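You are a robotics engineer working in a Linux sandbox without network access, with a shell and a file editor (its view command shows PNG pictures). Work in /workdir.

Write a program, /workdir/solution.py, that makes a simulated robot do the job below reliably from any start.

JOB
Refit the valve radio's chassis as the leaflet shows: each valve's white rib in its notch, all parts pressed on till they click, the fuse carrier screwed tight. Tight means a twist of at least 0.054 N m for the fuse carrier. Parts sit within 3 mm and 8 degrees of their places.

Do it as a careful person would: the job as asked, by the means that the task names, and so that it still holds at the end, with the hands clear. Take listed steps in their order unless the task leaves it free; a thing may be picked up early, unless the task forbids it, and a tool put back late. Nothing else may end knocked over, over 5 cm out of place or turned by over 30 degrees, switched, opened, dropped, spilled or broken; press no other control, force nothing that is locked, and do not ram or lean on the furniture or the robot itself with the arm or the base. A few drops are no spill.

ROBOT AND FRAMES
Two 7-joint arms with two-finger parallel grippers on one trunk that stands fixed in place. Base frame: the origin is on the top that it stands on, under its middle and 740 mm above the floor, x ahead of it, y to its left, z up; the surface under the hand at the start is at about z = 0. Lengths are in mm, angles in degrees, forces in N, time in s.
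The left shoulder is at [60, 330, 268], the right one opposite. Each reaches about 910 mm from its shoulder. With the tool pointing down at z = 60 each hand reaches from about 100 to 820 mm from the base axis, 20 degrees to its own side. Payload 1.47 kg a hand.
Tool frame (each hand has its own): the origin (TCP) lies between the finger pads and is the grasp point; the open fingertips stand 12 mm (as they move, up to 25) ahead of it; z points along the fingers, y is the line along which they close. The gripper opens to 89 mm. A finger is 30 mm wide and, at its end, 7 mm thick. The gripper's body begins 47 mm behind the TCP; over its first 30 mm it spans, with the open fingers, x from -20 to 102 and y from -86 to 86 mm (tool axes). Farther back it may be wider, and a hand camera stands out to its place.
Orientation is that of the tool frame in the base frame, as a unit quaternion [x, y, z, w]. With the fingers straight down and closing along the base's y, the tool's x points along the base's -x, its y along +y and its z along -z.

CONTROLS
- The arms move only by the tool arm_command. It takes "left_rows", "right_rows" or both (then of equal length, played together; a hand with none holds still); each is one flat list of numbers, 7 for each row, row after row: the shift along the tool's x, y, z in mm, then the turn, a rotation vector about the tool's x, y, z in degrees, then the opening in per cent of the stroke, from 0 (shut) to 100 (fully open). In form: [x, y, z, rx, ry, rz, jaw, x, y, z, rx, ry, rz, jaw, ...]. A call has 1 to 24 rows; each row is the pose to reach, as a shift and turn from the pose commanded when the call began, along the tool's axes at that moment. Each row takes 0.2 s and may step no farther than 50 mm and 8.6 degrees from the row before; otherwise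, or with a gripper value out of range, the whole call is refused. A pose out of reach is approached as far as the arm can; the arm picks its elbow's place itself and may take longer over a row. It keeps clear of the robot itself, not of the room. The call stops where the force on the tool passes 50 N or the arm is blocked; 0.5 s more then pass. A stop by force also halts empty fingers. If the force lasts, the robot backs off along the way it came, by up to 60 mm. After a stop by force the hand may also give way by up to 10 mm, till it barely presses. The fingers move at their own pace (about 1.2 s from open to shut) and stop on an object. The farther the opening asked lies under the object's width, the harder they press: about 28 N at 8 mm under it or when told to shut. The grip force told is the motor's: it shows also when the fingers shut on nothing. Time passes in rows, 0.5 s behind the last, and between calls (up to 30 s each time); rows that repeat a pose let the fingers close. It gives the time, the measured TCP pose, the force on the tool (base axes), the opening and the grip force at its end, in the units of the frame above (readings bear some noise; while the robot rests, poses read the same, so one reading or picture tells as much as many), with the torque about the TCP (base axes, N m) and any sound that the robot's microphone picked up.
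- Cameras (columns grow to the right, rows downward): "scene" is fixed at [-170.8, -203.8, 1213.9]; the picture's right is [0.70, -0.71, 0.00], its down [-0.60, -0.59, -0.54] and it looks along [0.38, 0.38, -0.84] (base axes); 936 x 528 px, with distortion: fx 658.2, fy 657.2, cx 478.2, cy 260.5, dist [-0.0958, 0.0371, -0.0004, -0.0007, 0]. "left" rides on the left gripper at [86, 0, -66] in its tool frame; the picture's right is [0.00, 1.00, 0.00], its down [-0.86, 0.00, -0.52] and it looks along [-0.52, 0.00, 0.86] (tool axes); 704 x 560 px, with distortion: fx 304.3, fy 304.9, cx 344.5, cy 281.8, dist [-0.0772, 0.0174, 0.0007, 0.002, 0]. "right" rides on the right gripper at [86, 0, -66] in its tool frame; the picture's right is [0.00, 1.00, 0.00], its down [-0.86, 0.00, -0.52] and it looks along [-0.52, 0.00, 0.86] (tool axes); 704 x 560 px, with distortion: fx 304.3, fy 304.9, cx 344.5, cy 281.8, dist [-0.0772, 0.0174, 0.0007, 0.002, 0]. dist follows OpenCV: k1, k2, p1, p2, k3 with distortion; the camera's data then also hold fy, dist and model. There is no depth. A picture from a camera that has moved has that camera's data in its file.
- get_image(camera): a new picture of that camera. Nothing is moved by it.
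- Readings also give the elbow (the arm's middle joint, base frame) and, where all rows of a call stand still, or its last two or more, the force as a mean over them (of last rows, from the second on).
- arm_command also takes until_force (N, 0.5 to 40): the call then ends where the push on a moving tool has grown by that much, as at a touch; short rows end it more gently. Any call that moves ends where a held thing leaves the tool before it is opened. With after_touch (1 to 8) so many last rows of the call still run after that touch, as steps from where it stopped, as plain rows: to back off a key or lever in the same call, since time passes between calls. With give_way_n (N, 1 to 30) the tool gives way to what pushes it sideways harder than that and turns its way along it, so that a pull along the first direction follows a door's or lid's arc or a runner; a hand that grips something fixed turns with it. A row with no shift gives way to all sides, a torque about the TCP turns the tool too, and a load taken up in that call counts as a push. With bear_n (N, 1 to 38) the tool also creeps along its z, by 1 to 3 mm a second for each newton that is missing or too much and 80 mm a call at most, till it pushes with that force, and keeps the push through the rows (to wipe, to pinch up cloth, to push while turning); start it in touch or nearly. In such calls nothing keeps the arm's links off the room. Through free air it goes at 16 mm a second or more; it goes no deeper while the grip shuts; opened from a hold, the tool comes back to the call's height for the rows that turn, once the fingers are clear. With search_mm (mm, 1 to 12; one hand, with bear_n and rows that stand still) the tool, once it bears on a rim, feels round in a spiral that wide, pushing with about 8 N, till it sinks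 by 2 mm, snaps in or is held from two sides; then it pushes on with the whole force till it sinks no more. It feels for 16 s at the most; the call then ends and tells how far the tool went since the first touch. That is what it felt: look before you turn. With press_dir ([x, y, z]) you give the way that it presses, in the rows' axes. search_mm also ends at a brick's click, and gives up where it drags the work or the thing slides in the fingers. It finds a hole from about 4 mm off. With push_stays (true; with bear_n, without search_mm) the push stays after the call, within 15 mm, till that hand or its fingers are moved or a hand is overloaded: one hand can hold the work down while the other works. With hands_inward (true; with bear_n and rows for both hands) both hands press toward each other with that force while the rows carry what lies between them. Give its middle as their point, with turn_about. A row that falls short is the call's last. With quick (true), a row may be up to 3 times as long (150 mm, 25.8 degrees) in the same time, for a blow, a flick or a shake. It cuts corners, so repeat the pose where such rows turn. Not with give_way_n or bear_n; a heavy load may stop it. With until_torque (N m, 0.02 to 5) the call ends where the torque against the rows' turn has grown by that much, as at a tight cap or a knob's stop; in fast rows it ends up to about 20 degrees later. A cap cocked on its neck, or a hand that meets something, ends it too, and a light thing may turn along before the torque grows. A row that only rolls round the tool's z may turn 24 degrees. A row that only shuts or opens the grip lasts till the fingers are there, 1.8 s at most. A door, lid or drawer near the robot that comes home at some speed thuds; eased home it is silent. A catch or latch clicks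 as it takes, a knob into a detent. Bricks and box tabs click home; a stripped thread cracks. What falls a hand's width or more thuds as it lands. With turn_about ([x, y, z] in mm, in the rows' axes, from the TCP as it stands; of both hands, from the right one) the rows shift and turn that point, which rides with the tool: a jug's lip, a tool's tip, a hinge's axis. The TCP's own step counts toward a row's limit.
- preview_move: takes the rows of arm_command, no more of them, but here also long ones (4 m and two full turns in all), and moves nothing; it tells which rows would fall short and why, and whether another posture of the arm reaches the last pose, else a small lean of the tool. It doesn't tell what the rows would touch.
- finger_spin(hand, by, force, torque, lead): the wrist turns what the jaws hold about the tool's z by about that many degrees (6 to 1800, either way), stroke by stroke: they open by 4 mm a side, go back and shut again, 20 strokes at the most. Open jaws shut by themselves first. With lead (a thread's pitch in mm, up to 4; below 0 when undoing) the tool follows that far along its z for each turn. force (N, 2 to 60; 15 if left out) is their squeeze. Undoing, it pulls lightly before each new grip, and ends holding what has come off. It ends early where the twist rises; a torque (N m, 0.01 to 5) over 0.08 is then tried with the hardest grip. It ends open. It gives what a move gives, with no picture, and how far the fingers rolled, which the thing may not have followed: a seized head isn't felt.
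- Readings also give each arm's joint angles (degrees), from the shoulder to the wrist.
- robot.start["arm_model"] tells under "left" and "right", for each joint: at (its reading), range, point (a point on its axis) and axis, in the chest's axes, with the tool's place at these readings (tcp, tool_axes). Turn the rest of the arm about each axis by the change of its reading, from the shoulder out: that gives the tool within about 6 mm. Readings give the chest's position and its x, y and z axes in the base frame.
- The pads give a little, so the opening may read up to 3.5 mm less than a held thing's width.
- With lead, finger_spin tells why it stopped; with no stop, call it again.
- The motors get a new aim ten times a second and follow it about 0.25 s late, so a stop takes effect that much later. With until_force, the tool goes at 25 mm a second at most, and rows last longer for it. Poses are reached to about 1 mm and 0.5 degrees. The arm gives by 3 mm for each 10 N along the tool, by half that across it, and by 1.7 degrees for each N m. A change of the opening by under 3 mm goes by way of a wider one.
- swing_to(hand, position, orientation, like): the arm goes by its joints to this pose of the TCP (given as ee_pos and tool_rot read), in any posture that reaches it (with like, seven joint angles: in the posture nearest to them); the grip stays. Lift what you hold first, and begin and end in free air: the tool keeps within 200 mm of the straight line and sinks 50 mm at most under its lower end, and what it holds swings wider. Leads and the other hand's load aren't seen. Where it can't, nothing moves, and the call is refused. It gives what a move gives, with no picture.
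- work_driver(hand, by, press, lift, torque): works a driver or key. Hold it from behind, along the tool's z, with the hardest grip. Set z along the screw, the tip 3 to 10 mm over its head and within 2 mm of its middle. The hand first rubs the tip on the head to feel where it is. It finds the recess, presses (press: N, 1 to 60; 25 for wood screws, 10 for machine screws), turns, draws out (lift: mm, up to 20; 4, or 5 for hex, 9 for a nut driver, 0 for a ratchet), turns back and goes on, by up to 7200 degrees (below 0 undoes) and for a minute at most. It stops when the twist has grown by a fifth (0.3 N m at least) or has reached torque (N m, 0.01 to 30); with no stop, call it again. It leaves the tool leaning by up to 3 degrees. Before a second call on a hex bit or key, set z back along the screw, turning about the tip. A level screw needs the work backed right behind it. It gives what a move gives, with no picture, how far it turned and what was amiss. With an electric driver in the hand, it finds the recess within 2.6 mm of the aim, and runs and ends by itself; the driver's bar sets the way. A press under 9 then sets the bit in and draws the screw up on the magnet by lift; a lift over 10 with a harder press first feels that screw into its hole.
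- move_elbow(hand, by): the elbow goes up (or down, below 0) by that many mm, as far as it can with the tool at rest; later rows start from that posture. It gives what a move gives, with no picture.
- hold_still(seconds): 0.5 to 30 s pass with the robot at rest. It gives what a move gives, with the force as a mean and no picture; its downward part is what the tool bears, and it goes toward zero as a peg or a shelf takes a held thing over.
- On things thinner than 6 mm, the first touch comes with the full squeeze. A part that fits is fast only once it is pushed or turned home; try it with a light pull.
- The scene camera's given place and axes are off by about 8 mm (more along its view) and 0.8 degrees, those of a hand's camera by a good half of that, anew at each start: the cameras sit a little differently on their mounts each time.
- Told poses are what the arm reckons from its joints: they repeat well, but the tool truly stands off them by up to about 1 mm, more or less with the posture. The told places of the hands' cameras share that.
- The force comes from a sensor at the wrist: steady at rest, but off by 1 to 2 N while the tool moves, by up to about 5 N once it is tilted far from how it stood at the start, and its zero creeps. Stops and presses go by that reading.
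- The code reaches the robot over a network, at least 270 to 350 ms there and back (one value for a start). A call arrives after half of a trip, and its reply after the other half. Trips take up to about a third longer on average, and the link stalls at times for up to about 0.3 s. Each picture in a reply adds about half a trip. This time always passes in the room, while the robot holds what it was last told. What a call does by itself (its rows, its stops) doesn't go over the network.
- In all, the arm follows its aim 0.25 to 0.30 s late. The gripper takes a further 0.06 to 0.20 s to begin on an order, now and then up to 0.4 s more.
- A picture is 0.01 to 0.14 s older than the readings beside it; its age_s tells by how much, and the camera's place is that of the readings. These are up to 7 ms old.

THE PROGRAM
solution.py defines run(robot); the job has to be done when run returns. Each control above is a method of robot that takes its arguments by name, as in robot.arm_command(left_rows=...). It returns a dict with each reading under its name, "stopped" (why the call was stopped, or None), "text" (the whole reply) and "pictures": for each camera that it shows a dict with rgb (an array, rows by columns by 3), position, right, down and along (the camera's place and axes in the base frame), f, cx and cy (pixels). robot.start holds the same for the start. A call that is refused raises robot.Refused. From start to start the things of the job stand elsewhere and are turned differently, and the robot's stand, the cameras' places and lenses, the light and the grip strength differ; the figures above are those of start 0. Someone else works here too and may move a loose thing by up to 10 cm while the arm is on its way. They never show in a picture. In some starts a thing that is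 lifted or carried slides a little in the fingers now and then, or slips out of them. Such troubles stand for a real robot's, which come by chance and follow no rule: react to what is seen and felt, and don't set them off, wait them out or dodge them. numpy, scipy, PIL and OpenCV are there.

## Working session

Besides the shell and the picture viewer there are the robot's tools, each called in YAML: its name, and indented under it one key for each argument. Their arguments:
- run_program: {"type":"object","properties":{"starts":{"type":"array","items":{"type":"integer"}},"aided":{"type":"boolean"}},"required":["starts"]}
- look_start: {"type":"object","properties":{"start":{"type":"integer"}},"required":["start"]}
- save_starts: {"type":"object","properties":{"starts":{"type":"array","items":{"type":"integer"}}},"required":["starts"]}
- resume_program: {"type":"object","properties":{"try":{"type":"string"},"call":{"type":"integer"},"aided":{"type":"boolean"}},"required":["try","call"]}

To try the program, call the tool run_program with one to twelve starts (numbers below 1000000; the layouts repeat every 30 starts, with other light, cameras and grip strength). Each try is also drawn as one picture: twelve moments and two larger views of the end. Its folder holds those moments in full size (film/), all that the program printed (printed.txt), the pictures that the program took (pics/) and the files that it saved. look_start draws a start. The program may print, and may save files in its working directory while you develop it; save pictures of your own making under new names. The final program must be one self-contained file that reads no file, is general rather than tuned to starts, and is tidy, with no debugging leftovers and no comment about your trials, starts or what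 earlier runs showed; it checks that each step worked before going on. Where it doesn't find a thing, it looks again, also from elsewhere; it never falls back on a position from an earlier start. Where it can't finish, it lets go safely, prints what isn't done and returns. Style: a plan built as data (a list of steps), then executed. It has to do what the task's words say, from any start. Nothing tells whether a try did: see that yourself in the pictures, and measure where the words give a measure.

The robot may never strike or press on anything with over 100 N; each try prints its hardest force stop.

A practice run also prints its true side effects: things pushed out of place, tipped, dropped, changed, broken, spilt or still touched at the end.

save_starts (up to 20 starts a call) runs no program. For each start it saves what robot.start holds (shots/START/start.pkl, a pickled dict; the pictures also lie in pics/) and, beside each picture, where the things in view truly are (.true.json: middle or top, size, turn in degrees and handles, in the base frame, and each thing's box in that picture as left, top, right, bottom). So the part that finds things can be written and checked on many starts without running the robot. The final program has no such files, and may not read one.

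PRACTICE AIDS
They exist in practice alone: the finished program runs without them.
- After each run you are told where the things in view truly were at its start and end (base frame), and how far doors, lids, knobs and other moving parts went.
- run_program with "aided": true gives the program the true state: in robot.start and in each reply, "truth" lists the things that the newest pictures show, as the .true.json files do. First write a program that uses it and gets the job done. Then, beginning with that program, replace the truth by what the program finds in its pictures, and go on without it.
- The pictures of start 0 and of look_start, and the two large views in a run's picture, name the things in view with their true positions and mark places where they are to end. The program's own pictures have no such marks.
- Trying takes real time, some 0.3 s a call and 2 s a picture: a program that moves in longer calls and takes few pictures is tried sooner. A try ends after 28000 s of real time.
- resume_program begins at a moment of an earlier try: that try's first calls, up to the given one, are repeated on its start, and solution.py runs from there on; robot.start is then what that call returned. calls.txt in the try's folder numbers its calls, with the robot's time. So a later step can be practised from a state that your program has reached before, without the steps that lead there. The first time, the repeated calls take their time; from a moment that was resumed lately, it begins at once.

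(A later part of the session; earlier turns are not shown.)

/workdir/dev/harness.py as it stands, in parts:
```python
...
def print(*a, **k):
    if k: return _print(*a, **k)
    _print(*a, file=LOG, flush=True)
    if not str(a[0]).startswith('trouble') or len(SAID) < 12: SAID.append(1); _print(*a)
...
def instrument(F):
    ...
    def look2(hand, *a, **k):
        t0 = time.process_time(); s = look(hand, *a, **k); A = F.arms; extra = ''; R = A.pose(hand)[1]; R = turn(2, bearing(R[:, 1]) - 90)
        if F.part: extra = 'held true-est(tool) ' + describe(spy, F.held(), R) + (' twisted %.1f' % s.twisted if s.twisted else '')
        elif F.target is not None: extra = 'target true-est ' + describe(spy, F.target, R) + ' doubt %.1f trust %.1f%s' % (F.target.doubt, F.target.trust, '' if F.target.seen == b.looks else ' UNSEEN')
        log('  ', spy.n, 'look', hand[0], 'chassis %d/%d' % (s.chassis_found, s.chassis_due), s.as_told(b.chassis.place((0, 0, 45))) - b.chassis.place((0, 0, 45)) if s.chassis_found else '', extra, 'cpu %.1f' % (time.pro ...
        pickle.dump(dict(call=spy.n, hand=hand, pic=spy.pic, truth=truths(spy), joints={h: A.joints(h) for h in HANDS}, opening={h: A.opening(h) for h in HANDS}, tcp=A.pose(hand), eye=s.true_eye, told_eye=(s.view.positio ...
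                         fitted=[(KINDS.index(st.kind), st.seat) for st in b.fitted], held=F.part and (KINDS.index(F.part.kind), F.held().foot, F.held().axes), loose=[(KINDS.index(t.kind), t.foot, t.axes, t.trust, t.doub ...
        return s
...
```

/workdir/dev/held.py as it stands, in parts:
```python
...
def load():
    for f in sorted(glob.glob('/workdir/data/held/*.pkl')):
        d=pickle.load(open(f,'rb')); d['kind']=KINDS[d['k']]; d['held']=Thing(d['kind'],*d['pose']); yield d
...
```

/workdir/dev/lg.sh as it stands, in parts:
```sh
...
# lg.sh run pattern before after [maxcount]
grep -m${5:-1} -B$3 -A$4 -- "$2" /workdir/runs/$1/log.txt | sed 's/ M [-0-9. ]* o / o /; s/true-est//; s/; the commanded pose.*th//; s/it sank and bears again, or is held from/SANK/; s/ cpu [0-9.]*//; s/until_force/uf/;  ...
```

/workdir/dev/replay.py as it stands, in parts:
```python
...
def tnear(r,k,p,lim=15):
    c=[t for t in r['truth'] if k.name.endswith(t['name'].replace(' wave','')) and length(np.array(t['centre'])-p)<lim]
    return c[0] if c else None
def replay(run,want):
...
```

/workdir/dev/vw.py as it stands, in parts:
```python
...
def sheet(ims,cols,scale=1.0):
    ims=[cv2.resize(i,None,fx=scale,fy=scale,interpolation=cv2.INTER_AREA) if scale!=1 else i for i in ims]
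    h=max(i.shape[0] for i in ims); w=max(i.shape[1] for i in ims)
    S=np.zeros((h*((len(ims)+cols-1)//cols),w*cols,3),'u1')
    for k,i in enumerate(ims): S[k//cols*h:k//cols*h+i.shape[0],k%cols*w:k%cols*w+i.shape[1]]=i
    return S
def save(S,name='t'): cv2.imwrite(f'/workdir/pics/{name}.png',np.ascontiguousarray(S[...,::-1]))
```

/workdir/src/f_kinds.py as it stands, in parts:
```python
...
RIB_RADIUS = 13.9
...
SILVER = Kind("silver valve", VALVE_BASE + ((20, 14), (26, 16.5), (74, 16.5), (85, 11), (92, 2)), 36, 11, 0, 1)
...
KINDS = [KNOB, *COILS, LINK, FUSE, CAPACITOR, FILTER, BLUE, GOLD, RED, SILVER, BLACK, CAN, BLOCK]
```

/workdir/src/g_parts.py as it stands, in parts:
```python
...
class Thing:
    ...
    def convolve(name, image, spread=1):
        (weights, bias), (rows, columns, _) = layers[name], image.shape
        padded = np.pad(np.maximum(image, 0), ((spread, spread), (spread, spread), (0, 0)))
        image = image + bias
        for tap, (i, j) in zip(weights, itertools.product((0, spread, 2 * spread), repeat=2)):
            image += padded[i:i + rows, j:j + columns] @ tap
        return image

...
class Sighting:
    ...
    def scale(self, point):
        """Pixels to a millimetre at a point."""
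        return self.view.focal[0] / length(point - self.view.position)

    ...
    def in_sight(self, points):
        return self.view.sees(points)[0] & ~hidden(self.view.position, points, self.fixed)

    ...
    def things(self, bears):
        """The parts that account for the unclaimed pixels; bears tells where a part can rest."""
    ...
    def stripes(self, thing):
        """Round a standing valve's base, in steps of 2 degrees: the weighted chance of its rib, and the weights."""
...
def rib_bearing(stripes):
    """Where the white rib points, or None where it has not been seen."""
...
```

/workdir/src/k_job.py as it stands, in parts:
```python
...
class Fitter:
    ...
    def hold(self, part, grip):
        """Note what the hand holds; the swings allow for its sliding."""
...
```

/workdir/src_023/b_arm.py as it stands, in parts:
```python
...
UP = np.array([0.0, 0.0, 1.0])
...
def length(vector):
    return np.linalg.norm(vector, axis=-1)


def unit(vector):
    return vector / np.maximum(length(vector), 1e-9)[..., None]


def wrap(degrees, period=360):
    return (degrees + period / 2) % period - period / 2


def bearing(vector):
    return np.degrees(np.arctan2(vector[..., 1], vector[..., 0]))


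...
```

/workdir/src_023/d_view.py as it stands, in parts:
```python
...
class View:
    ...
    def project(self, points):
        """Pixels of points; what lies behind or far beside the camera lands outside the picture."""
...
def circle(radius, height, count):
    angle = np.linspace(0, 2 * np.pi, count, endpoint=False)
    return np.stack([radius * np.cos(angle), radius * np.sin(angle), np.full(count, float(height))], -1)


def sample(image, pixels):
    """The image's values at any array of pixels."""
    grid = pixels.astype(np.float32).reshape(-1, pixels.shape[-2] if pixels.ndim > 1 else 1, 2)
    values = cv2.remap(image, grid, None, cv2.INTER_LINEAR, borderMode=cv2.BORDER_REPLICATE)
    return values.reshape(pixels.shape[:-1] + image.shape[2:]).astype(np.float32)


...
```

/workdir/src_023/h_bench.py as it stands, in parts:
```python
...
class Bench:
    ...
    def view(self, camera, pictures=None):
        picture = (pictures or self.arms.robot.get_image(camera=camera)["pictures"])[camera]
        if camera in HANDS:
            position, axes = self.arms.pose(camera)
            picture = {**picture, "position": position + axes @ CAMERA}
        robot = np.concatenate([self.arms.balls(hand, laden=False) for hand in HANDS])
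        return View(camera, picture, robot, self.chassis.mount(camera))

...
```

```bash
cd /workdir; sed -n 58,100p runs/024_start130/log.txt | sed 's/ M [-0-9. ]* o / o /; s/true-est//; s/; the commanded pose.*th//; s/  */ /g' | cut -c1-150 | grep -v "swing\|arm_c"; cat dev/replay.py; cat dev/vw.py; diff src_023/j_scout.py src/j_scout.py;  diff src_021/j_scout.py src/j_scout.py; diff src_021/g_parts.py src/g_parts.py; ls runs/024_start130/pics | head -5
```

```text
SURVEY 156.9 chassis [301.4 252.9 0.1 81.0] leaflet [468.0 198.0 0.0] edges [684.0 782.0] True stock 311111221111131 cpu 21
 62 look l chassis 0/48 cpu 0.6
 64 look l chassis 54/64 [-0.6 -0.4 -0.1] cpu 0.5
 67 look l chassis 0/2 cpu 0.5
 69 look l chassis 0/0 cpu 0.5
 71 look l chassis 129/150 [-0.2 -0.4 -0.0] cpu 0.5
 73 look l chassis 126/158 [-0.2 -0.3 0.3] cpu 0.6
 75 look l chassis 0/5 cpu 0.5
== pick silver valve left [268.0 593.0 0.0] pitch 0 cost 12 standing
 78 look l chassis 48/65 [-0.3 -0.7 0.5] target [-1.9 -0.5 0.0] yaw -28.0 tilt 0 doubt 0.7 trust 4.0 cpu 0.4
 80 look l chassis 0/14 target [-1.2 -0.6 0.0] yaw -28.0 tilt 0 doubt 0.7 trust 4.0 cpu 0.5
== set down
 88 look l chassis 208/235 [-0.2 -0.4 0.2] held (tool) [-0.8 0.1 0.4] yaw -27.9 tilt 0 cpu 0.4
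 94 look l chassis 200/228 [-0.5 -0.5 0.8] cpu 0.4
 96 look l chassis 0/0 cpu 0.4
 99 look l chassis 0/18 cpu 0.4
import sys; sys.path.insert(0,'/workdir/dev')
from core import *
import pickle
def recs(run):
    f=open(f'/workdir/runs/{run}/rec.pkl','rb'); R=[]
    try:
        while 1: R.append(pickle.load(f))
    except (EOFError,pickle.UnpicklingError): return R
_IDX={}
def picture(run,r):
    if run not in _IDX: _IDX[run]=[(f,np.array(json.load(open(f))['position'])) for f in sorted(glob.glob(f'/workdir/runs/{run}/pics/*_*t.json'))]
    c=[f for f,p in _IDX[run] if f.endswith(r['hand']+'.json') and length(p-r['pic']['position'])<.09]
    if c: return cv2.imread(min(c,key=lambda f:abs(int(os.path.basename(f).split('_')[0])-r['call']))[:-5]+'.png')[...,::-1].copy()
import os
LAYERS=unpack_network()
def tnear(r,k,p,lim=15):
    c=[t for t in r['truth'] if k.name.endswith(t['name'].replace(' wave','')) and length(np.array(t['centre'])-p)<lim]
    return c[0] if c else None
def replay(run,want):
    R=recs(run); C=Chassis(); C.guess(*R[0]['state'][[12,13,15]]); B=Bench.__new__(Bench); B.chassis=C; B.leaflet=R[0]['leaflet']; B.edges=np.array([900,1200])
    for r in R:
        rgb=picture(run,r)
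        if rgb is None: continue
        B.fitted=[Step(KINDS[k],s,None) for k,s in r['fitted']]; pic={**r['pic'],'rgb':rgb,'position':r['tcp'][0]+r['tcp'][1]@(86.4,0,-66.3)}
        v=View(r['hand'],pic,screens(r),C.mount(r['hand'])); C.fit(v,B.built()); v.correct(C.mount(r['hand']))
        if want(r):
            loose=[Thing(KINDS[k],f,A) for k,f,A,*_ in r['loose']]; held=Thing(KINDS[r['held'][0]],*r['held'][1:]) if r['held'] else None
            yield r,B,Sighting(v,LAYERS,B.screens(),loose+[B.seated(s) for s in B.fitted]+[held]*bool(held)),loose,held
import pickle,glob,cv2,numpy as np
def folder(n): return (glob.glob(f'/workdir/runs/008_start{n}')+glob.glob(f'/workdir/runs/009_start{n}')+glob.glob(f'/workdir/runs/010_start{n}'))[0]
def views(n):
    V=pickle.load(open(folder(n)+'/views.pkl','rb'))
    for p in V: p['rgb']=cv2.imdecode(p['rgb'],1)
    return V
def sheet(ims,cols,scale=1.0):
    ims=[cv2.resize(i,None,fx=scale,fy=scale,interpolation=cv2.INTER_AREA) if scale!=1 else i for i in ims]
    h=max(i.shape[0] for i in ims); w=max(i.shape[1] for i in ims)
    S=np.zeros((h*((len(ims)+cols-1)//cols),w*cols,3),'u1')
    for k,i in enumerate(ims): S[k//cols*h:k//cols*h+i.shape[0],k%cols*w:k%cols*w+i.shape[1]]=i
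    return S
def save(S,name='t'): cv2.imwrite(f'/workdir/pics/{name}.png',np.ascontiguousarray(S[...,::-1]))
16,19c16,18
<         for joints in self.planner.parkings(hand)[:4]:
<             if self.can_go(hand, joints):
<                 return self.arms.swing(hand, joints, self.bench.airspace())
<         raise NoWay(f"the {hand} arm cannot get out of the way")
---
>         airspace = self.bench.airspace()
>         if not any(self.arms.swing(hand, joints, airspace) for joints in self.planner.parkings(hand)[:4]):
>             raise Trouble(f"the {hand} arm cannot get out of the way")
21,25c20,21
<     def can_go(self, hand, joints):
<         return self.arms.route(hand, joints, self.bench.airspace()) is not None
< 
<     def go(self, hand, joints):
<         """Swing an arm into a posture, with the other one parked."""
---
>     def go(self, hand, joints, scatter=24):
>         """Swing an arm into a posture, with the other one parked; tells whether there was a way."""
29c25
<         self.arms.swing(hand, joints, self.bench.airspace())
---
>         return self.arms.swing(hand, joints, self.bench.airspace(), scatter)
40c36
<             joints, costs = self.arms.settle(hand, positions, axes, self.bench.airspace(),
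---
>             joints, costs = self.arms.settle(hand, positions, axes, self.bench.airspace() + self.bench.walls(25),
42,43c38,39
<             behind_mast = (positions[:, 0] < 120) & (positions[:, 1] * SHOULDER[hand][1] < 0)
<             for i in np.flatnonzero((costs < 130) & ~behind_mast):
---
>             ahead = positions[:, 0] > np.where(positions[:, 1] * SHOULDER[hand][1] < 0, 120, 60)
>             for i in np.flatnonzero((costs < 130) & ahead & (off_shoulder(hand, positions) > 150)):
47,52c43,44
<             if gain > 0:
<                 try:
<                     self.go(hand, joints)
<                     return hand
<                 except NoWay:
<                     continue
---
>             if gain > 0 and self.go(hand, joints, scatter=0):
>                 return hand
58a59,64
> def lying(kind, middle, heading):
>     """A part on its side, its top toward this heading."""
>     axes = turn(2, heading) @ turn(1, 90)
>     return Thing(kind, middle - axes[:, 2] * kind.height / 2, axes)
> 
> 
129a136
>         self.twisted = 0.0
143c150,151
<         """Leave out a part that is in the hand, and what lies behind it."""
---
>         """Note how a valve in the hand has turned; leave out the held part, and what lies behind it."""
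>         self.twisted = self.twist(thing) if thing.kind.keyed and thing.standing else 0.0
240,241c248
<             axes = turn(2, bearing(way)) @ turn(1, 90)
<             yield Thing(kind, middle - axes[:, 2] * kind.height / 2, axes)
---
>             yield lying(kind, middle, bearing(way))
256,257c263,264
<     def things(self, levels):
<         """The parts that account for the unclaimed pixels; levels tells what a spot may stand on."""
---
>     def things(self, bears):
>         """The parts that account for the unclaimed pixels; bears tells where a part can rest."""
267c274
<                 thing = self.explain(kind, patch, levels)
---
>                 thing = self.explain(kind, patch, bears)
275c282
<     def explain(self, kind, patch, levels):
---
>     def explain(self, kind, patch, bears):
281c288
<             if scale < self.FAINTEST or level not in levels(spot) or 4 * len(row) < 0.6 * (scale * kind.radius) ** 2:
---
>             if scale < self.FAINTEST or not bears(spot, level, 25) or 4 * len(row) < 0.6 * (scale * kind.radius) ** 2:
287c294
<                     if score > best:
---
>                     if score > best and bears(thing.middle, level):
308a316,333
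> 
>     def twist(self, valve):
>         """How far a held valve has turned, by the light streak of its rib on the dark base; 0 where that does not show."""
>         foot = self.refine(valve, np.eye(6)[[2]]).foot
>         sight = foot - self.view.position
> 
>         def across(offsets):
>             return wrap(bearing(sight) - bearing(sight + offsets))
> 
>         band = VALVE_BASE[0][1] * turn(2, bearing(-sight) + np.arange(-60, 61))[..., 0]
>         pixels = self.view.project(foot + band[:, None] + np.outer((6, 8, 10), UP))
>         light = tone(sample(self.view.smooth, pixels).min(-1)).mean(1)
>         excess = ((light - np.percentile(light, 30)) / 0.9).clip(0, 1) - 0.5
>         running, twists = np.cumsum(excess * np.gradient(across(band))), np.arange(-20, 20.1, 0.5)
>         corners = across(RIB_CORNERS @ turn(2, -twists) @ valve.axes.T)
>         low, high = corners.min(1), corners.max(1)
>         scores = (np.interp(high, across(band), running) - np.interp(low, across(band), running)) / (high - low)
>         return np.average(twists, weights=np.maximum(scores - scores.max() + 0.05, 0)) if scores.max() > 0.25 else 0.0
000_left.json
000_left.png
000_right.json
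000_right.png
000_scene.json
```

```bash
cd /workdir/dev; cat core.py; cat > t58.py <<'E'
from replay import *
from vw import sheet,save
import sys
run=sys.argv[1]; lo,hi=int(sys.argv[2]),int(sys.argv[3]); K=SILVER
ims=[]
for r,B,S,loose,held in replay(run,lambda r: lo<=r['call']<=hi):
    for t in loose:
        if t.kind is K:
            tr=tnear(r,K,t.middle)
            st=S.stripes(t); yaw=tr['yaw']-90 if tr else 0; i=int(round(yaw/2))%180
            print(r['call'],'scale %.2f'%S.scale(t.foot),'true',tr and wrap(yaw),'eye bearing %.0f'%bearing(S.view.position-t.foot),'elev %.0f'%np.degrees(np.arcsin(unit(S.view.position-t.foot)[2])),'w at rib %.3f chance %.2f'%(st[1,i],st[0,i]/(st[1,i]+1e-6)),'wmax %.3f'%st[1].max(), 'rib',rib_bearing(st))
            p=S.view.project(t.foot+10*UP).round().astype(int)
            if (p>40).all() and (p<S.view.size-40).all():
                a=S.view.rgb[p[1]-40:p[1]+40,p[0]-40:p[0]+40]; a=cv2.resize(a,None,fx=3,fy=3,interpolation=cv2.INTER_CUBIC); cv2.putText(a,str(r['call']),(3,15),0,.5,(255,255,0),1); ims.append(a)
save(sheet(ims,5))
E
OMP_NUM_THREADS=1 python3 t58.py 024_start130 60 114
```

```text
import sys,glob,json,time; sys.path.insert(0,'/workdir/dev')
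from vw import *
for f in sorted(glob.glob('/workdir/src/[a-y]_*.py')): exec(compile(open(f).read(),f,'exec'))
np.set_printoptions(precision=2,suppress=True,linewidth=170)
LAY={int(k):v for k,v in json.load(open('/workdir/dev/layouts.json')).items()}
def screens(p): return np.concatenate([np.r_[arm_balls(h,p['joints'][h]),carry_balls(hand_balls(p['opening'][h]),*tool_pose(h,p['joints'][h]))] for h in HANDS])
def mkview(p): return View(p['hand'],p,screens(p))
60 scale 0.63 true -28.0 eye bearing 14 elev 44 w at rib 0.000 chance 0.00 wmax 0.042 rib None
62 scale 1.32 true -28.0 eye bearing 11 elev 47 w at rib 0.000 chance 0.00 wmax 0.721 rib None
64 scale 1.35 true -28.0 eye bearing 173 elev 46 w at rib 0.000 chance 0.00 wmax 0.791 rib None
67 scale 1.28 true -28.0 eye bearing -64 elev 47 w at rib 0.235 chance 0.87 wmax 0.640 rib None
69 scale 1.12 true -28.0 eye bearing -99 elev 46 w at rib 0.000 chance 0.00 wmax 0.380 rib None
71 scale 1.20 true -28.0 eye bearing 135 elev 60 w at rib 0.000 chance 0.00 wmax 0.110 rib None
73 scale 1.30 true -28.0 eye bearing 78 elev 60 w at rib 0.000 chance 0.00 wmax 0.144 rib None
75 scale 1.32 true -28.0 eye bearing -52 elev 46 w at rib 0.476 chance 0.95 wmax 0.742 rib 331.27198520262294
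78 scale 1.11 true -28.0 eye bearing -1 elev 71 w at rib 0.000 chance 0.00 wmax 0.000 rib None
80 scale 1.45 true -28.0 eye bearing -1 elev 65 w at rib 0.000 chance 0.00 wmax 0.102 rib None
94 scale 1.11 true -13.0 eye bearing 13 elev 71 w at rib 0.000 chance 0.00 wmax 0.000 rib None
96 scale 1.34 true -13.0 eye bearing -113 elev 46 w at rib 0.000 chance 0.00 wmax 0.769 rib None
99 scale 1.29 true -13.0 eye bearing 155 elev 47 w at rib 0.000 chance 0.00 wmax 0.651 rib None
101 scale 1.31 true -13.0 eye bearing -22 elev 60 w at rib 0.145 chance 0.97 wmax 0.155 rib 347.88284764146795
103 scale 1.37 true -13.0 eye bearing -39 elev 60 w at rib 0.098 chance 0.98 wmax 0.174 rib None
105 scale 1.36 true -13.0 eye bearing 51 elev 60 w at rib 0.000 chance 0.00 wmax 0.169 rib None
107 scale 1.25 true -13.0 eye bearing 7 elev 60 w at rib 0.094 chance 0.88 wmax 0.121 rib None
109 scale 1.21 true -13.0 eye bearing -97 elev 46 w at rib 0.000 chance 0.00 wmax 0.532 rib None
112 scale 1.11 true -13.0 eye bearing -1 elev 71 w at rib 0.000 chance 0.00 wmax 0.000 rib None
114 scale 1.45 true -13.0 eye bearing -2 elev 65 w at rib 0.000 chance 0.00 wmax 0.000 rib None
```

View /workdir/pics/t.png

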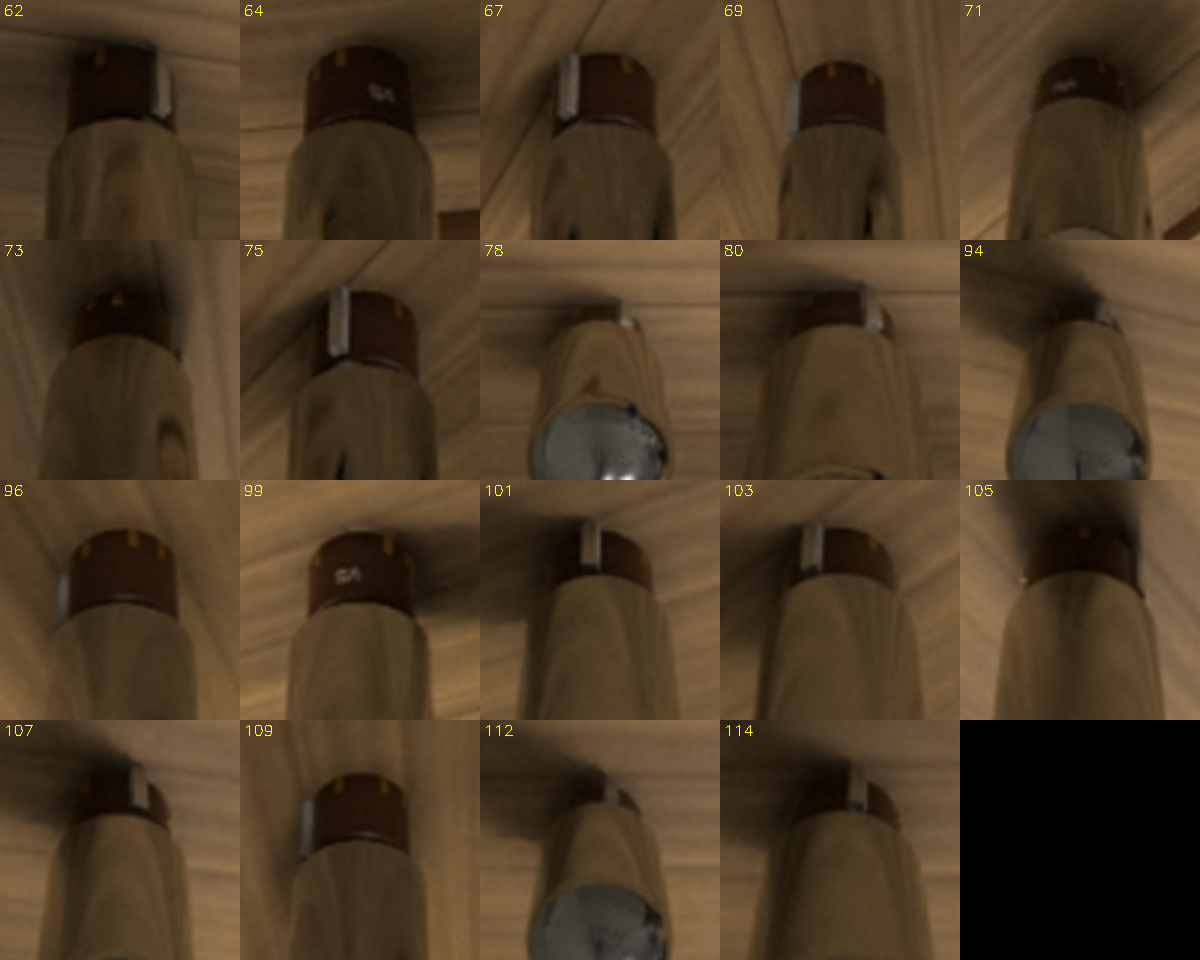

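```bash
cd /workdir; cat src/[a-y]_*.py > /tmp/cur.py; diff /tmp/cur.py solution.py | cut -c1-200 | head -60
```

```text
778,779c778,783
<     def waist(self):
<         """Heights, a millimetre apart, at which it is at its widest."""
---
>     def girth(self, floor):
>         """Its greatest radius from this height up."""
>         return np.interp(np.arange(floor, self.height), *zip(*self.profile)).max()
> 
>     def waist(self, radius=None):
>         """Heights, a millimetre apart, at which it has about this radius, or its greatest."""
781c785
<         return heights[np.interp(heights, *zip(*self.profile)) > self.radius - 0.8]
---
>         return heights[abs(np.interp(heights, *zip(*self.profile)) - (radius or self.radius)) < 0.8]
809c813
< BLACK = Kind("black valve", VALVE_BASE + ((20, 13), (57, 20.5), (61, 20.5), (74, 13.6), (86, 13), (93, 8.5), (96, 1)), 46, 11, 0, 1)
---
> BLACK = Kind("black valve", VALVE_BASE + ((20, 13), (57, 20.5), (61, 20.5), (74, 13.6), (86, 13), (93, 8.5), (96, 1)), 75, 11, 0, 1)
1378,1379c1382,1384
<     """For each grip, how many millimetres of the part's widest stretch lie between the pads."""
<     x, _, z = np.moveaxis((np.outer(kind.waist(), UP) - grip.position[:, None]) @ grip.axes, -1, 0)
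---
>     """For each grip, along how many millimetres of the part the pads bear."""
>     heights = kind.waist(None if kind.breadth else grip.width / 2)
>     x, _, z = np.moveaxis((np.outer(heights, UP) - grip.position[:, None]) @ grip.axes, -1, 0)
1390c1395
<     """Arrays of grips that lean by this much from a part's axis; for a tight spot also high and off-centre ones."""
---
>     """Arrays of grips that lean by this much from a part's axis; for a tight spot also other heights, and off centre."""
1392,1398c1397
<     sides = [(np.arange(0, 360, 15), kind.radius)]
<     if kind.breadth:
<         sides = [((90, 270), kind.radius), ((0, 180), kind.breadth)]
<     floors = {kind.floor, max(kind.floor, kind.waist()[-1] - 12)} if tight else {kind.floor}
<     for (yaws, half), lean in itertools.product(sides, {pitch, -pitch}):
<         yaw, floor, shift = np.array(list(itertools.product(yaws, floors, (0, -8, 8) if tight else (0,))), float).T
<         axes = tool_axes(yaw, lean)
---
>     for floor, lean in itertools.product({kind.floor, kind.waist()[-1] - 12} if tight else {kind.floor}, {pitch, -pitch}):
1400,1403c1399,1408
<         grip = Grip(np.outer(height, UP) + shift[:, None] * turn(2, yaw)[..., 0] - 14 * axes[..., 2], axes, 2 * half)
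<         sound = (pad_contact(kind, grip) > 6) & can_stand(grip)
<         if sound.any():
<             yield grip.single(sound)
---
>         sides = [(np.arange(0, 360, 15), kind.girth(floor))]
>         if kind.breadth:
>             sides = [((90, 270), kind.radius), ((0, 180), kind.breadth)]
>         for yaws, half in sides:
>             yaw, shift = np.array(list(itertools.product(yaws, (0, -8, 8) if tight else (0,))), float).T
>             axes = tool_axes(yaw, lean)
>             grip = Grip(height * UP + shift[:, None] * turn(2, yaw)[..., 0] - 14 * axes[..., 2], axes, 2 * half)
>             sound = (pad_contact(kind, grip) > 6) & can_stand(grip)
>             if sound.any():
>                 yield grip.single(sound)
1715d1719
<     CREDIT = 0.6        # the weight of a valve's turn as seen in the hand, against that seen on the table
1860c1864
<         self.grip = self.grip.turned(-self.CREDIT * sighting.twisted)
---
```

```bash
cd /workdir/dev; cat > t58.py <<'E'
from replay import *
from vw import sheet,save
import sys
run=sys.argv[1]; lo,hi=int(sys.argv[2]),int(sys.argv[3]); K=SILVER
ims=[];tot=np.zeros((2,180))
for r,B,S,loose,held in replay(run,lambda r: lo<=r['call']<=hi):
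    for t in loose:
        if t.kind is K:
            tr=tnear(r,K,t.middle)
            f=[x for x in S.things(B.bears) if x.kind is K]
            st=f[0].stripes if f else 0*tot; tot+=st; yaw=tr['yaw']-90 if tr else 0; i=int(round(yaw/2))%180; ix=np.arange(i-8,i+9,2)%180
            print(r['call'],len(f),'w',st[1,ix],'\n     c',st[0,ix]/(st[1,ix]+1e-6),'\n    tot',rib_bearing(tot),tot[1,ix],(tot[0]/(tot[1]+.01)).argmax()*2,(tot[0]/(tot[1]+.01)).max())
            p=S.view.project(t.foot+10*UP).round().astype(int)//2*2
            if (p>40).all() and (p<S.view.size-40).all():
                a=S.view.rgb[p[1]-40:p[1]+40,p[0]-40:p[0]+40]; a=cv2.resize(a,None,fx=2.5,fy=2.5,interpolation=cv2.INTER_CUBIC); cv2.putText(a,str(r['call']),(3,15),0,.5,(255,255,0),1); ims.append(a)
                q=p//2; c=S.chances[q[1]-20:q[1]+20,q[0]-20:q[0]+20]; k=KINDS.index(K)+1
                b=np.dstack([S.ribs[q[1]-20:q[1]+20,q[0]-20:q[0]+20],c[...,k],1-c[...,0]-c[...,k]]); ims.append(cv2.resize((b.clip(0,1)*255).astype('u1'),None,fx=5,fy=5,interpolation=cv2.INTER_NEAREST))
save(sheet(ims,6))
E
OMP_NUM_THREADS=1 python3 t58.py 024_start130 62 80
```

```text
62 1 w [0.   0.   0.   0.   0.   0.   0.35 0.42 0.49] 
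     c [0.   0.   0.   0.   0.   0.   0.45 0.05 0.02] 
    tot None [0.   0.   0.   0.   0.   0.   0.35 0.42 0.49] 340 0.436052369463341
64 1 w [0. 0. 0. 0. 0. 0. 0. 0. 0.] 
     c [0. 0. 0. 0. 0. 0. 0. 0. 0.] 
    tot None [0.   0.   0.   0.   0.   0.   0.35 0.42 0.49] 340 0.436052369463341
67 1 w [0.48 0.42 0.   0.   0.23 0.18 0.13 0.09 0.06] 
     c [0.26 0.55 0.   0.   0.87 0.68 0.47 0.3  0.16] 
    tot None [0.48 0.42 0.   0.   0.23 0.18 0.49 0.52 0.56] 330 0.8514129763328766
69 1 w [0.03 0.   0.   0.   0.   0.   0.   0.   0.  ] 
     c [0.77 0.   0.   0.   0.   0.   0.   0.   0.  ] 
    tot None [0.5  0.42 0.   0.   0.23 0.18 0.49 0.52 0.56] 330 0.8514129763328766
71 1 w [0. 0. 0. 0. 0. 0. 0. 0. 0.] 
     c [0. 0. 0. 0. 0. 0. 0. 0. 0.] 
    tot None [0.5  0.42 0.   0.   0.23 0.18 0.49 0.52 0.56] 330 0.8514129763328766
73 1 w [0. 0. 0. 0. 0. 0. 0. 0. 0.] 
     c [0. 0. 0. 0. 0. 0. 0. 0. 0.] 
    tot None [0.5  0.42 0.   0.   0.23 0.18 0.49 0.52 0.56] 330 0.8514129763328766
75 1 w [0.7  0.66 0.61 0.   0.48 0.4  0.33 0.26 0.2 ] 
     c [0.15 0.42 0.85 0.   0.96 0.91 0.69 0.41 0.2 ] 
    tot None [1.21 1.08 0.61 0.   0.71 0.58 0.82 0.78 0.76] 332 0.9155103316891375
78 1 w [0. 0. 0. 0. 0. 0. 0. 0. 0.] 
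     c [0. 0. 0. 0. 0. 0. 0. 0. 0.] 
    tot None [1.21 1.08 0.61 0.   0.71 0.58 0.82 0.78 0.76] 332 0.9155103316891375
80 1 w [0.   0.   0.   0.   0.   0.   0.   0.09 0.09] 
     c [0.   0.   0.   0.   0.   0.   0.   0.2  0.06] 
    tot None [1.21 1.08 0.61 0.   0.71 0.58 0.82 0.87 0.85] 332 0.9155103316891375
```

View /workdir/pics/t.png

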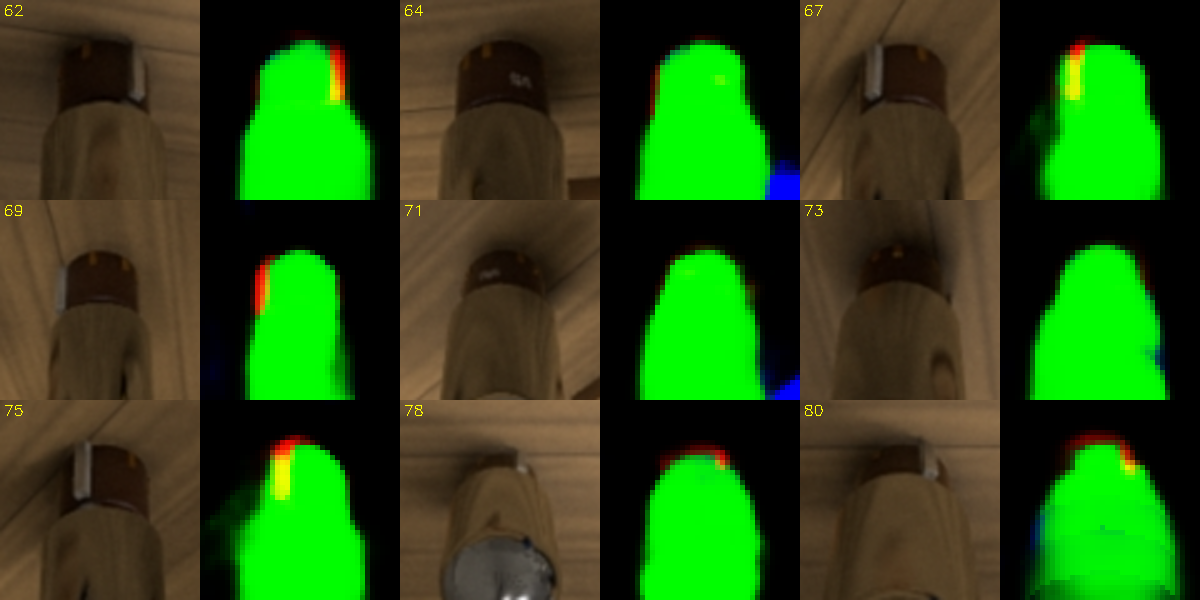

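```bash
cd /workdir/dev; cat > t59.py <<'E'
# cache raw stripe samples for all standing valves in recorded runs
from replay import *
import sys
out=[]
for run in [os.path.basename(d) for p in sys.argv[2:] for d in sorted(glob.glob('/workdir/runs/'+p))]:
    if not os.path.exists(f'/workdir/runs/{run}/rec.pkl'): continue
    def want(r): return r['truth'] and any(KINDS[k].keyed and A[2,2]>.95 and seen and 304/length(f-r['eye'][0])>.97 for k,f,A,tr,d,seen in r['loose'])
    try:
      for r,B,S,loose,held in replay(run,want):
        if held: S.hold(held)
        for t in S.things(B.bears):
            if not(t.kind.keyed and t.standing and S.scale(t.foot)>1): continue
            tr=tnear(r,t.kind,t.middle,8)
            if not tr or tr.get('tilt',0)>3 or t.foot[2]>5: continue
            outward=circle(1,0,180); pts=t.foot+RIB_RADIUS*outward[:,None]+np.outer((3.5,6.5,9.5,12.5),UP); off=S.view.position-pts
            cells=(S.view.project(pts)-.5)/2
            out.append(dict(run=run,call=r['call'],kind=KINDS.index(t.kind),true=tr['yaw']-90,centre=tr['centre'],facing=(unit(off)*outward[:,None]).sum(-1)[:,0],scale=S.view.focal[0]/length(off[:,0]),
                own=sample(S.chances[...,KINDS.index(t.kind)+1],cells),bg=sample(S.chances[...,0],cells),rib=sample(S.ribs,cells),sight=S.in_sight(pts),eye=bearing(S.view.position-t.foot)))
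    except Exception as e: print(run,repr(e))
    print(run,len(out),flush=True)
    pickle.dump(out,open(sys.argv[1],'wb'))
E
OMP_NUM_THREADS=1 timeout 560 python3 t59.py data/ribs4.pkl '021*' '023*' '024*'
```

```text
021_start101 54Traceback (most recent call last):
  File "/workdir/dev/t59.py", line 21, in <module>
    pickle.dump(out,open(sys.argv[1],'wb'))
                    ~~~~^^^^^^^^^^^^^^^^^^
FileNotFoundError: [Errno 2] No such file or directory: 'data/ribs4.pkl'
```

```bash
cd /workdir/dev; ls /workdir /workdir/data | head -40; OMP_NUM_THREADS=1 timeout 570 python3 t59.py /workdir/data/ribs4.pkl '021*' '023*' '024*'
```

```text
/workdir:
__pycache__
data
dev
pics
runs
shots
solution.py
src
src_021
src_023
src_old
start0

/workdir/data:
held
r011_start25.pkl
r011_start8.pkl
r012_start100.pkl
r012_start101.pkl
r012_start102.pkl
r012_start90.pkl
r012_start91.pkl
r012_start92.pkl
r012_start93.pkl
r012_start94.pkl
r012_start95.pkl
r012_start96.pkl
r012_start97.pkl
r012_start99.pkl
r021_start101.pkl
r021_start121.pkl
r021_start128.pkl
r021_start130.pkl
r021_start132.pkl
r021_start140.pkl
r021_start141.pkl
r021_start144.pkl
r021_start90.pkl
r021_start94.pkl
021_start101 54
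021_start121 163
021_start128 217
021_start130 264
021_start132 317
021_start140 371
021_start141 437
021_start144 491
021_start90 535
021_start94 622
021_start95 679
021_start97 736
023_start181 753
023_start185 783
023_start187 798
023_start189 840
023_start193 877
023_start197 880
023_start199 880
023_start203 886
023_start206 927
023_start209 964
```

```bash
cd /workdir/dev; (OMP_NUM_THREADS=1 python3 t59.py /workdir/data/ribs4b.pkl '024*' > /tmp/r4b.txt 2>&1 &) ; cat > t60.py <<'E'
from core import *
import pickle,collections
D=sum((pickle.load(open(f,'rb')) for f in sys.argv[1:]),[])
G=collections.OrderedDict()
for d in D: G.setdefault((d['run'],d['kind'],tuple(np.round(np.array(d['centre'])/4)),round(d['true']/3)),[]).append(d)
def stripes(d,mode):
    k=KINDS[d['kind']]; eave=max((radius-RIB_RADIUS)/(height-10.5) for height,radius in k.profile[2:])
    ok={'old':(d['own']>.3).all(1),'rib':(d['own']+d['rib']>.3).all(1),'mean':(d['own']+d['rib']).clip(0,1).mean(1)>.6,'nother':(d['own']+d['bg']>.5).all(1)&((d['own']+d['rib']).clip(0,1).mean(1)>.5)}[mode]
    w=(d['sight'].all(1)&ok&(d['facing']>.22+.6*eave))*(d['facing']*d['scale'])**4
    return np.array([w*d['rib'].mean(1),w])
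for mode in ('old','rib','mean','nother'):
    first=[];errs=[];last=[];never=[];due=0;miss=0
    for key,ds in G.items():
        tot=np.zeros((2,180)); f=None
        for n,d in enumerate(ds):
            tot+=stripes(d,mode); b=rib_bearing(tot); i=int(round(d['true']/2))%180
            if b is not None:
                errs.append(wrap(b-d['true'])); 
                if f is None: f=n; first.append(errs[-1])
        if b is None: never.append((key[0][4:],KINDS[key[1]].name[:3],len(ds)))
        else: last.append(wrap(b-d['true']))
    errs,first,last=map(np.array,(errs,first,last))
    print(mode,'groups',len(G),'found looks',len(errs),'first rms %.2f max %.1f'%(np.sqrt((first**2).mean()),abs(first).max()),'last n %d rms %.2f max %.1f >4: %d'%(len(last),np.sqrt((last**2).mean()),abs(last).max(),(abs(last)>4).sum()),'never(n>=4)',[x for x in never if x[2]>=4])
E
python3 t60.py /workdir/data/ribs4.pkl
```

```text
old groups 136 found looks 290 first rms 2.06 max 5.8 last n 77 rms 1.77 max 5.8 >4: 2 never(n>=4) [('start121', 'sil', 67), ('start121', 'blu', 9), ('start128', 'blu', 11), ('start132', 'gol', 10), ('start140', 'blu', 10), ('start141', 'gol', 15), ('start141', 'sil', 10), ('start141', 'sil', 10), ('start94', 'blu', 10), ('start95', 'sil', 12), ('start181', 'sil', 5), ('start181', 'gol', 6), ('start185', 'gol', 5), ('start185', 'bla', 11), ('start185', 'blu', 6), ('start187', 'gol', 4), ('start187', 'red', 4), ('start189', 'sil', 10), ('start189', 'blu', 6), ('start193', 'sil', 9), ('start193', 'red', 5), ('start206', 'red', 6), ('start206', 'sil', 15), ('start206', 'gol', 6), ('start206', 'bla', 8), ('start209', 'blu', 9), ('start209', 'red', 10), ('start209', 'bla', 6)]
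rib groups 136 found looks 424 first rms 2.01 max 5.8 last n 87 rms 1.69 max 5.5 >4: 2 never(n>=4) [('start121', 'sil', 67), ('start121', 'blu', 9), ('start132', 'gol', 10), ('start141', 'gol', 15), ('start141', 'sil', 10), ('start141', 'sil', 10), ('start94', 'blu', 10), ('start181', 'gol', 6), ('start185', 'gol', 5), ('start185', 'blu', 6), ('start187', 'gol', 4), ('start187', 'red', 4), ('start193', 'sil', 9), ('start193', 'red', 5), ('start206', 'red', 6), ('start206', 'sil', 15), ('start206', 'gol', 6), ('start206', 'bla', 8), ('start209', 'blu', 9), ('start209', 'red', 10), ('start209', 'bla', 6)]
mean groups 136 found looks 409 first rms 2.04 max 5.8 last n 87 rms 1.70 max 5.2 >4: 2 never(n>=4) [('start121', 'sil', 67), ('start121', 'blu', 9), ('start132', 'gol', 10), ('start141', 'gol', 15), ('start141', 'sil', 10), ('start141', 'sil', 10), ('start94', 'blu', 10), ('start181', 'gol', 6), ('start185', 'gol', 5), ('start185', 'blu', 6), ('start187', 'gol', 4), ('start187', 'red', 4), ('start193', 'sil', 9), ('start193', 'red', 5), ('start206', 'red', 6), ('start206', 'sil', 15), ('start206', 'gol', 6), ('start206', 'bla', 8), ('start209', 'blu', 9), ('start209', 'red', 10), ('start209', 'bla', 6)]
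nother groups 136 found looks 386 first rms 2.04 max 5.8 last n 83 rms 1.66 max 5.2 >4: 2 never(n>=4) [('start121', 'sil', 67), ('start121', 'blu', 9), ('start132', 'gol', 10), ('start140', 'bla', 16), ('start141', 'gol', 15), ('start141', 'sil', 10), ('start141', 'sil', 10), ('start94', 'blu', 10), ('start181', 'gol', 6), ('start185', 'gol', 5), ('start185', 'bla', 11), ('start185', 'blu', 6), ('start187', 'gol', 4), ('start187', 'red', 4), ('start189', 'blu', 6), ('start193', 'sil', 9), ('start193', 'red', 5), ('start206', 'red', 6), ('start206', 'sil', 15), ('start206', 'gol', 6), ('start206', 'bla', 8), ('start209', 'blu', 9), ('start209', 'red', 10), ('start209', 'bla', 6)]
```

```bash
cd /workdir/dev; cat >> t60.py <<'E'
mode='rib'
for key,ds in G.items():
    tot=sum(stripes(d,mode) for d in ds); i=int(round(ds[0]['true']/2))%180
    good=[d for d in ds if d['facing'][i]>.4]
    if rib_bearing(tot) is None and good:
        ix=np.arange(i-6,i+7,3)%180
        print(key[0],KINDS[key[1]].name,ds[0]['centre'],wrap(ds[0]['true']),len(ds),len(good),'w',tot[1,ix],'c',tot[0,ix]/(tot[1,ix]+.01))
        for d in good[:4]: print('     ',d['call'],'facing %.2f scale %.2f'%(d['facing'][i],d['scale'][i]),d['sight'][i]*1,'own',d['own'][i],'rib',d['rib'][i])
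E
sleep 100; cat /tmp/r4b.txt; python3 t60.py /workdir/data/ribs4.pkl /workdir/data/ribs4b.pkl | cut -c1-200
```

```text
024_start130 378
old groups 146 found looks 476 first rms 2.05 max 5.8 last n 82 rms 1.77 max 5.8 >4: 2 never(n>=4) [('start121', 'sil', 67), ('start121', 'blu', 9), ('start128', 'blu', 11), ('start132', 'gol', 10), (
rib groups 146 found looks 634 first rms 2.05 max 5.8 last n 94 rms 1.78 max 5.5 >4: 3 never(n>=4) [('start121', 'sil', 67), ('start121', 'blu', 9), ('start132', 'gol', 10), ('start141', 'gol', 15), (
mean groups 146 found looks 619 first rms 2.09 max 5.8 last n 94 rms 1.78 max 5.2 >4: 3 never(n>=4) [('start121', 'sil', 67), ('start121', 'blu', 9), ('start132', 'gol', 10), ('start141', 'gol', 15), 
nother groups 146 found looks 595 first rms 2.11 max 5.8 last n 90 rms 1.75 max 5.2 >4: 3 never(n>=4) [('start121', 'sil', 67), ('start121', 'blu', 9), ('start132', 'gol', 10), ('start140', 'bla', 16)
021_start121 silver valve [243.0, 311.0, 46.0] 4.0 67 14 w [0.86 1.41 2.12 3.42 4.42] c [0.31 0.45 0.46 0.28 0.04]
      335 facing 0.59 scale 1.25 [1 1 1 1] own [0.27 0.78 0.97 0.99] rib [0.96 0.97 0.93 0.9 ]
      365 facing 0.43 scale 1.48 [1 1 1 1] own [0.16 0.57 0.49 0.9 ] rib [0.08 0.05 0.02 0.02]
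      369 facing 0.44 scale 1.49 [1 1 1 1] own [0.09 0.57 0.8  0.85] rib [0.24 0.08 0.05 0.1 ]
      379 facing 0.48 scale 1.48 [1 1 1 1] own [0.2  0.88 0.98 0.98] rib [0.48 0.32 0.06 0.23]
021_start141 silver valve [540.0, 570.0, 46.0] 82.0 10 1 w [0.09 0.08 0.06 0.05 0.03] c [0.32 0.65 0.79 0.74 0.56]
      430 facing 0.41 scale 1.23 [1 1 1 1] own [0.1  0.22 0.49 0.73] rib [0.79 0.93 0.97 0.97]
023_start185 red valve [96.0, 238.0, 38.0] 44.0 1 1 w [0. 0. 0. 0. 0.] c [0. 0. 0. 0. 0.]
      55 facing 0.87 scale 1.07 [0 0 0 0] own [0. 0. 0. 0.] rib [0. 0. 0. 0.]
023_start193 silver valve [278.0, 458.0, 46.0] -69.0 9 2 w [0.12 0.21 0.31 0.42 0.55] c [0.77 0.92 0.86 0.44 0.06]
      158 facing 0.49 scale 1.35 [1 1 1 1] own [0.45 0.47 0.57 0.81] rib [0.87 0.92 0.91 0.91]
      176 facing 0.48 scale 1.12 [1 1 1 1] own [0.42 0.76 0.95 0.96] rib [0.75 0.9  0.85 0.88]
023_start193 silver valve [357.0, 329.0, 46.0] -17.0 1 1 w [0. 0. 0. 0. 0.] c [0. 0. 0. 0. 0.]
      520 facing 0.46 scale 1.63 [0 0 0 0] own [0.89 0.89 0.89 0.89] rib [0. 0. 0. 0.]
023_start206 silver valve [245.0, 752.0, 46.0] 144.0 15 2 w [0.   0.   0.   0.03 0.03] c [0.   0.   0.   0.65 0.49]
      379 facing 0.65 scale 1.35 [0 0 0 0] own [0.05 0.05 0.05 0.05] rib [0. 0. 0. 0.]
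      385 facing 0.65 scale 1.35 [0 0 0 0] own [0.04 0.04 0.04 0.04] rib [0. 0. 0. 0.]
023_start206 black valve [182.0, 743.0, 48.0] 110.0 8 1 w [0.1  0.08 0.06 0.04 0.03] c [0.49 0.73 0.72 0.56 0.37]
      385 facing 0.54 scale 1.48 [0 0 0 0] own [0.79 0.79 0.79 0.79] rib [0. 0. 0. 0.]
```

```bash
cd /workdir/dev; cat > t61.py <<'E'
from core import *
import pickle,collections
D=sum((pickle.load(open(f,'rb')) for f in sys.argv[1:]),[])
G=collections.OrderedDict()
for d in D: G.setdefault((d['run'],d['kind'],tuple(np.round(np.array(d['centre'])/4)),round(d['true']/3)),[]).append(d)
def stripes(d,p,q,lo):
    k=KINDS[d['kind']]; eave=max((radius-RIB_RADIUS)/(height-10.5) for height,radius in k.profile[2:])
    ok=(d['own']+d['rib']>.3).all(1)
    w=(d['sight'].all(1)&ok&(d['facing']>lo+.6*eave))*(d['facing'].clip(0)/.6)**p*(d['scale']/1.25)**q*.316
    return np.array([w*d['rib'].mean(1),w])
def rb(stripes,th,wmin):
    chance = stripes[0] / (stripes[1] + wmin/8)
    peak = np.convolve(np.tile(chance, 3), np.ones(7), "same")[180:360].argmax()
    near = np.arange(peak - 9, peak + 10)
    if chance[peak] < th or stripes[1, near[3:-3] % 180].min() < wmin: return None,0
    return 2 * np.average(near, weights=np.maximum(chance[near % 180] - 0.3 * chance[peak], 0)),chance[peak]
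for p,q,lo,th,wmin in [(4,4,.22,.55,.08),(4,4,.22,.4,.08),(4,4,.22,.3,.08),(4,4,.22,.15,.08),(6,4,.22,.4,.08),(6,4,.22,.4,.04),(6,2,.22,.4,.04),(8,3,.22,.4,.04),(8,3,.22,.4,.02),(6,3,.28,.4,.04),(6,3,.15,.4,.04)]:
    first=[];errs=[];last=[];false=[]
    for key,ds in G.items():
        tot=np.zeros((2,180)); f=None
        for n,d in enumerate(ds):
            tot+=stripes(d,p,q,lo); b,c=rb(tot,th,wmin)
            if b is not None:
                if abs(wrap(b-d['true']))>15: false.append(round(c,2)); b=None; continue
                errs.append(wrap(b-d['true'])); 
                if f is None: f=n; first.append(errs[-1])
        if b is not None: last.append(wrap(b-d['true']))
    errs,first,last=map(np.array,(errs,first,last))
    print(p,q,lo,th,wmin,'found looks',len(errs),'first rms %.2f max %.1f'%(np.sqrt((first**2).mean()),abs(first).max()),'last n %d rms %.2f max %.1f >4: %d'%(len(last),np.sqrt((last**2).mean()),abs(last).max(),(abs(last)>4).sum()),'false',len(false),max(false,default=0))
E
cat /tmp/r4b.txt; python3 t61.py /workdir/data/ribs4.pkl /workdir/data/ribs4b.pkl | cut -c1-200
```

```text
024_start130 378
024_start92 556
4 4 0.22 0.55 0.08 found looks 642 first rms 2.06 max 5.8 last n 96 rms 1.79 max 5.5 >4: 3 false 0 0
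4 4 0.22 0.4 0.08 found looks 684 first rms 2.09 max 5.8 last n 97 rms 1.80 max 5.5 >4: 3 false 0 0
4 4 0.22 0.3 0.08 found looks 684 first rms 2.09 max 5.8 last n 97 rms 1.80 max 5.5 >4: 3 false 0 0
4 4 0.22 0.15 0.08 found looks 684 first rms 2.09 max 5.8 last n 97 rms 1.80 max 5.5 >4: 3 false 0 0
6 4 0.22 0.4 0.08 found looks 626 first rms 1.97 max 5.8 last n 90 rms 1.76 max 5.6 >4: 2 false 0 0
6 4 0.22 0.4 0.04 found looks 678 first rms 2.09 max 5.8 last n 93 rms 1.80 max 5.7 >4: 2 false 0 0
6 2 0.22 0.4 0.04 found looks 669 first rms 2.12 max 5.8 last n 92 rms 1.81 max 5.7 >4: 1 false 0 0
8 3 0.22 0.4 0.04 found looks 617 first rms 2.02 max 5.8 last n 87 rms 1.83 max 5.7 >4: 1 false 0 0
8 3 0.22 0.4 0.02 found looks 668 first rms 2.13 max 5.8 last n 92 rms 1.84 max 5.8 >4: 1 false 0 0
6 3 0.28 0.4 0.04 found looks 673 first rms 2.06 max 5.8 last n 92 rms 1.82 max 5.8 >4: 1 false 0 0
6 3 0.15 0.4 0.04 found looks 676 first rms 2.07 max 5.8 last n 92 rms 1.80 max 5.7 >4: 1 false 0 0
```

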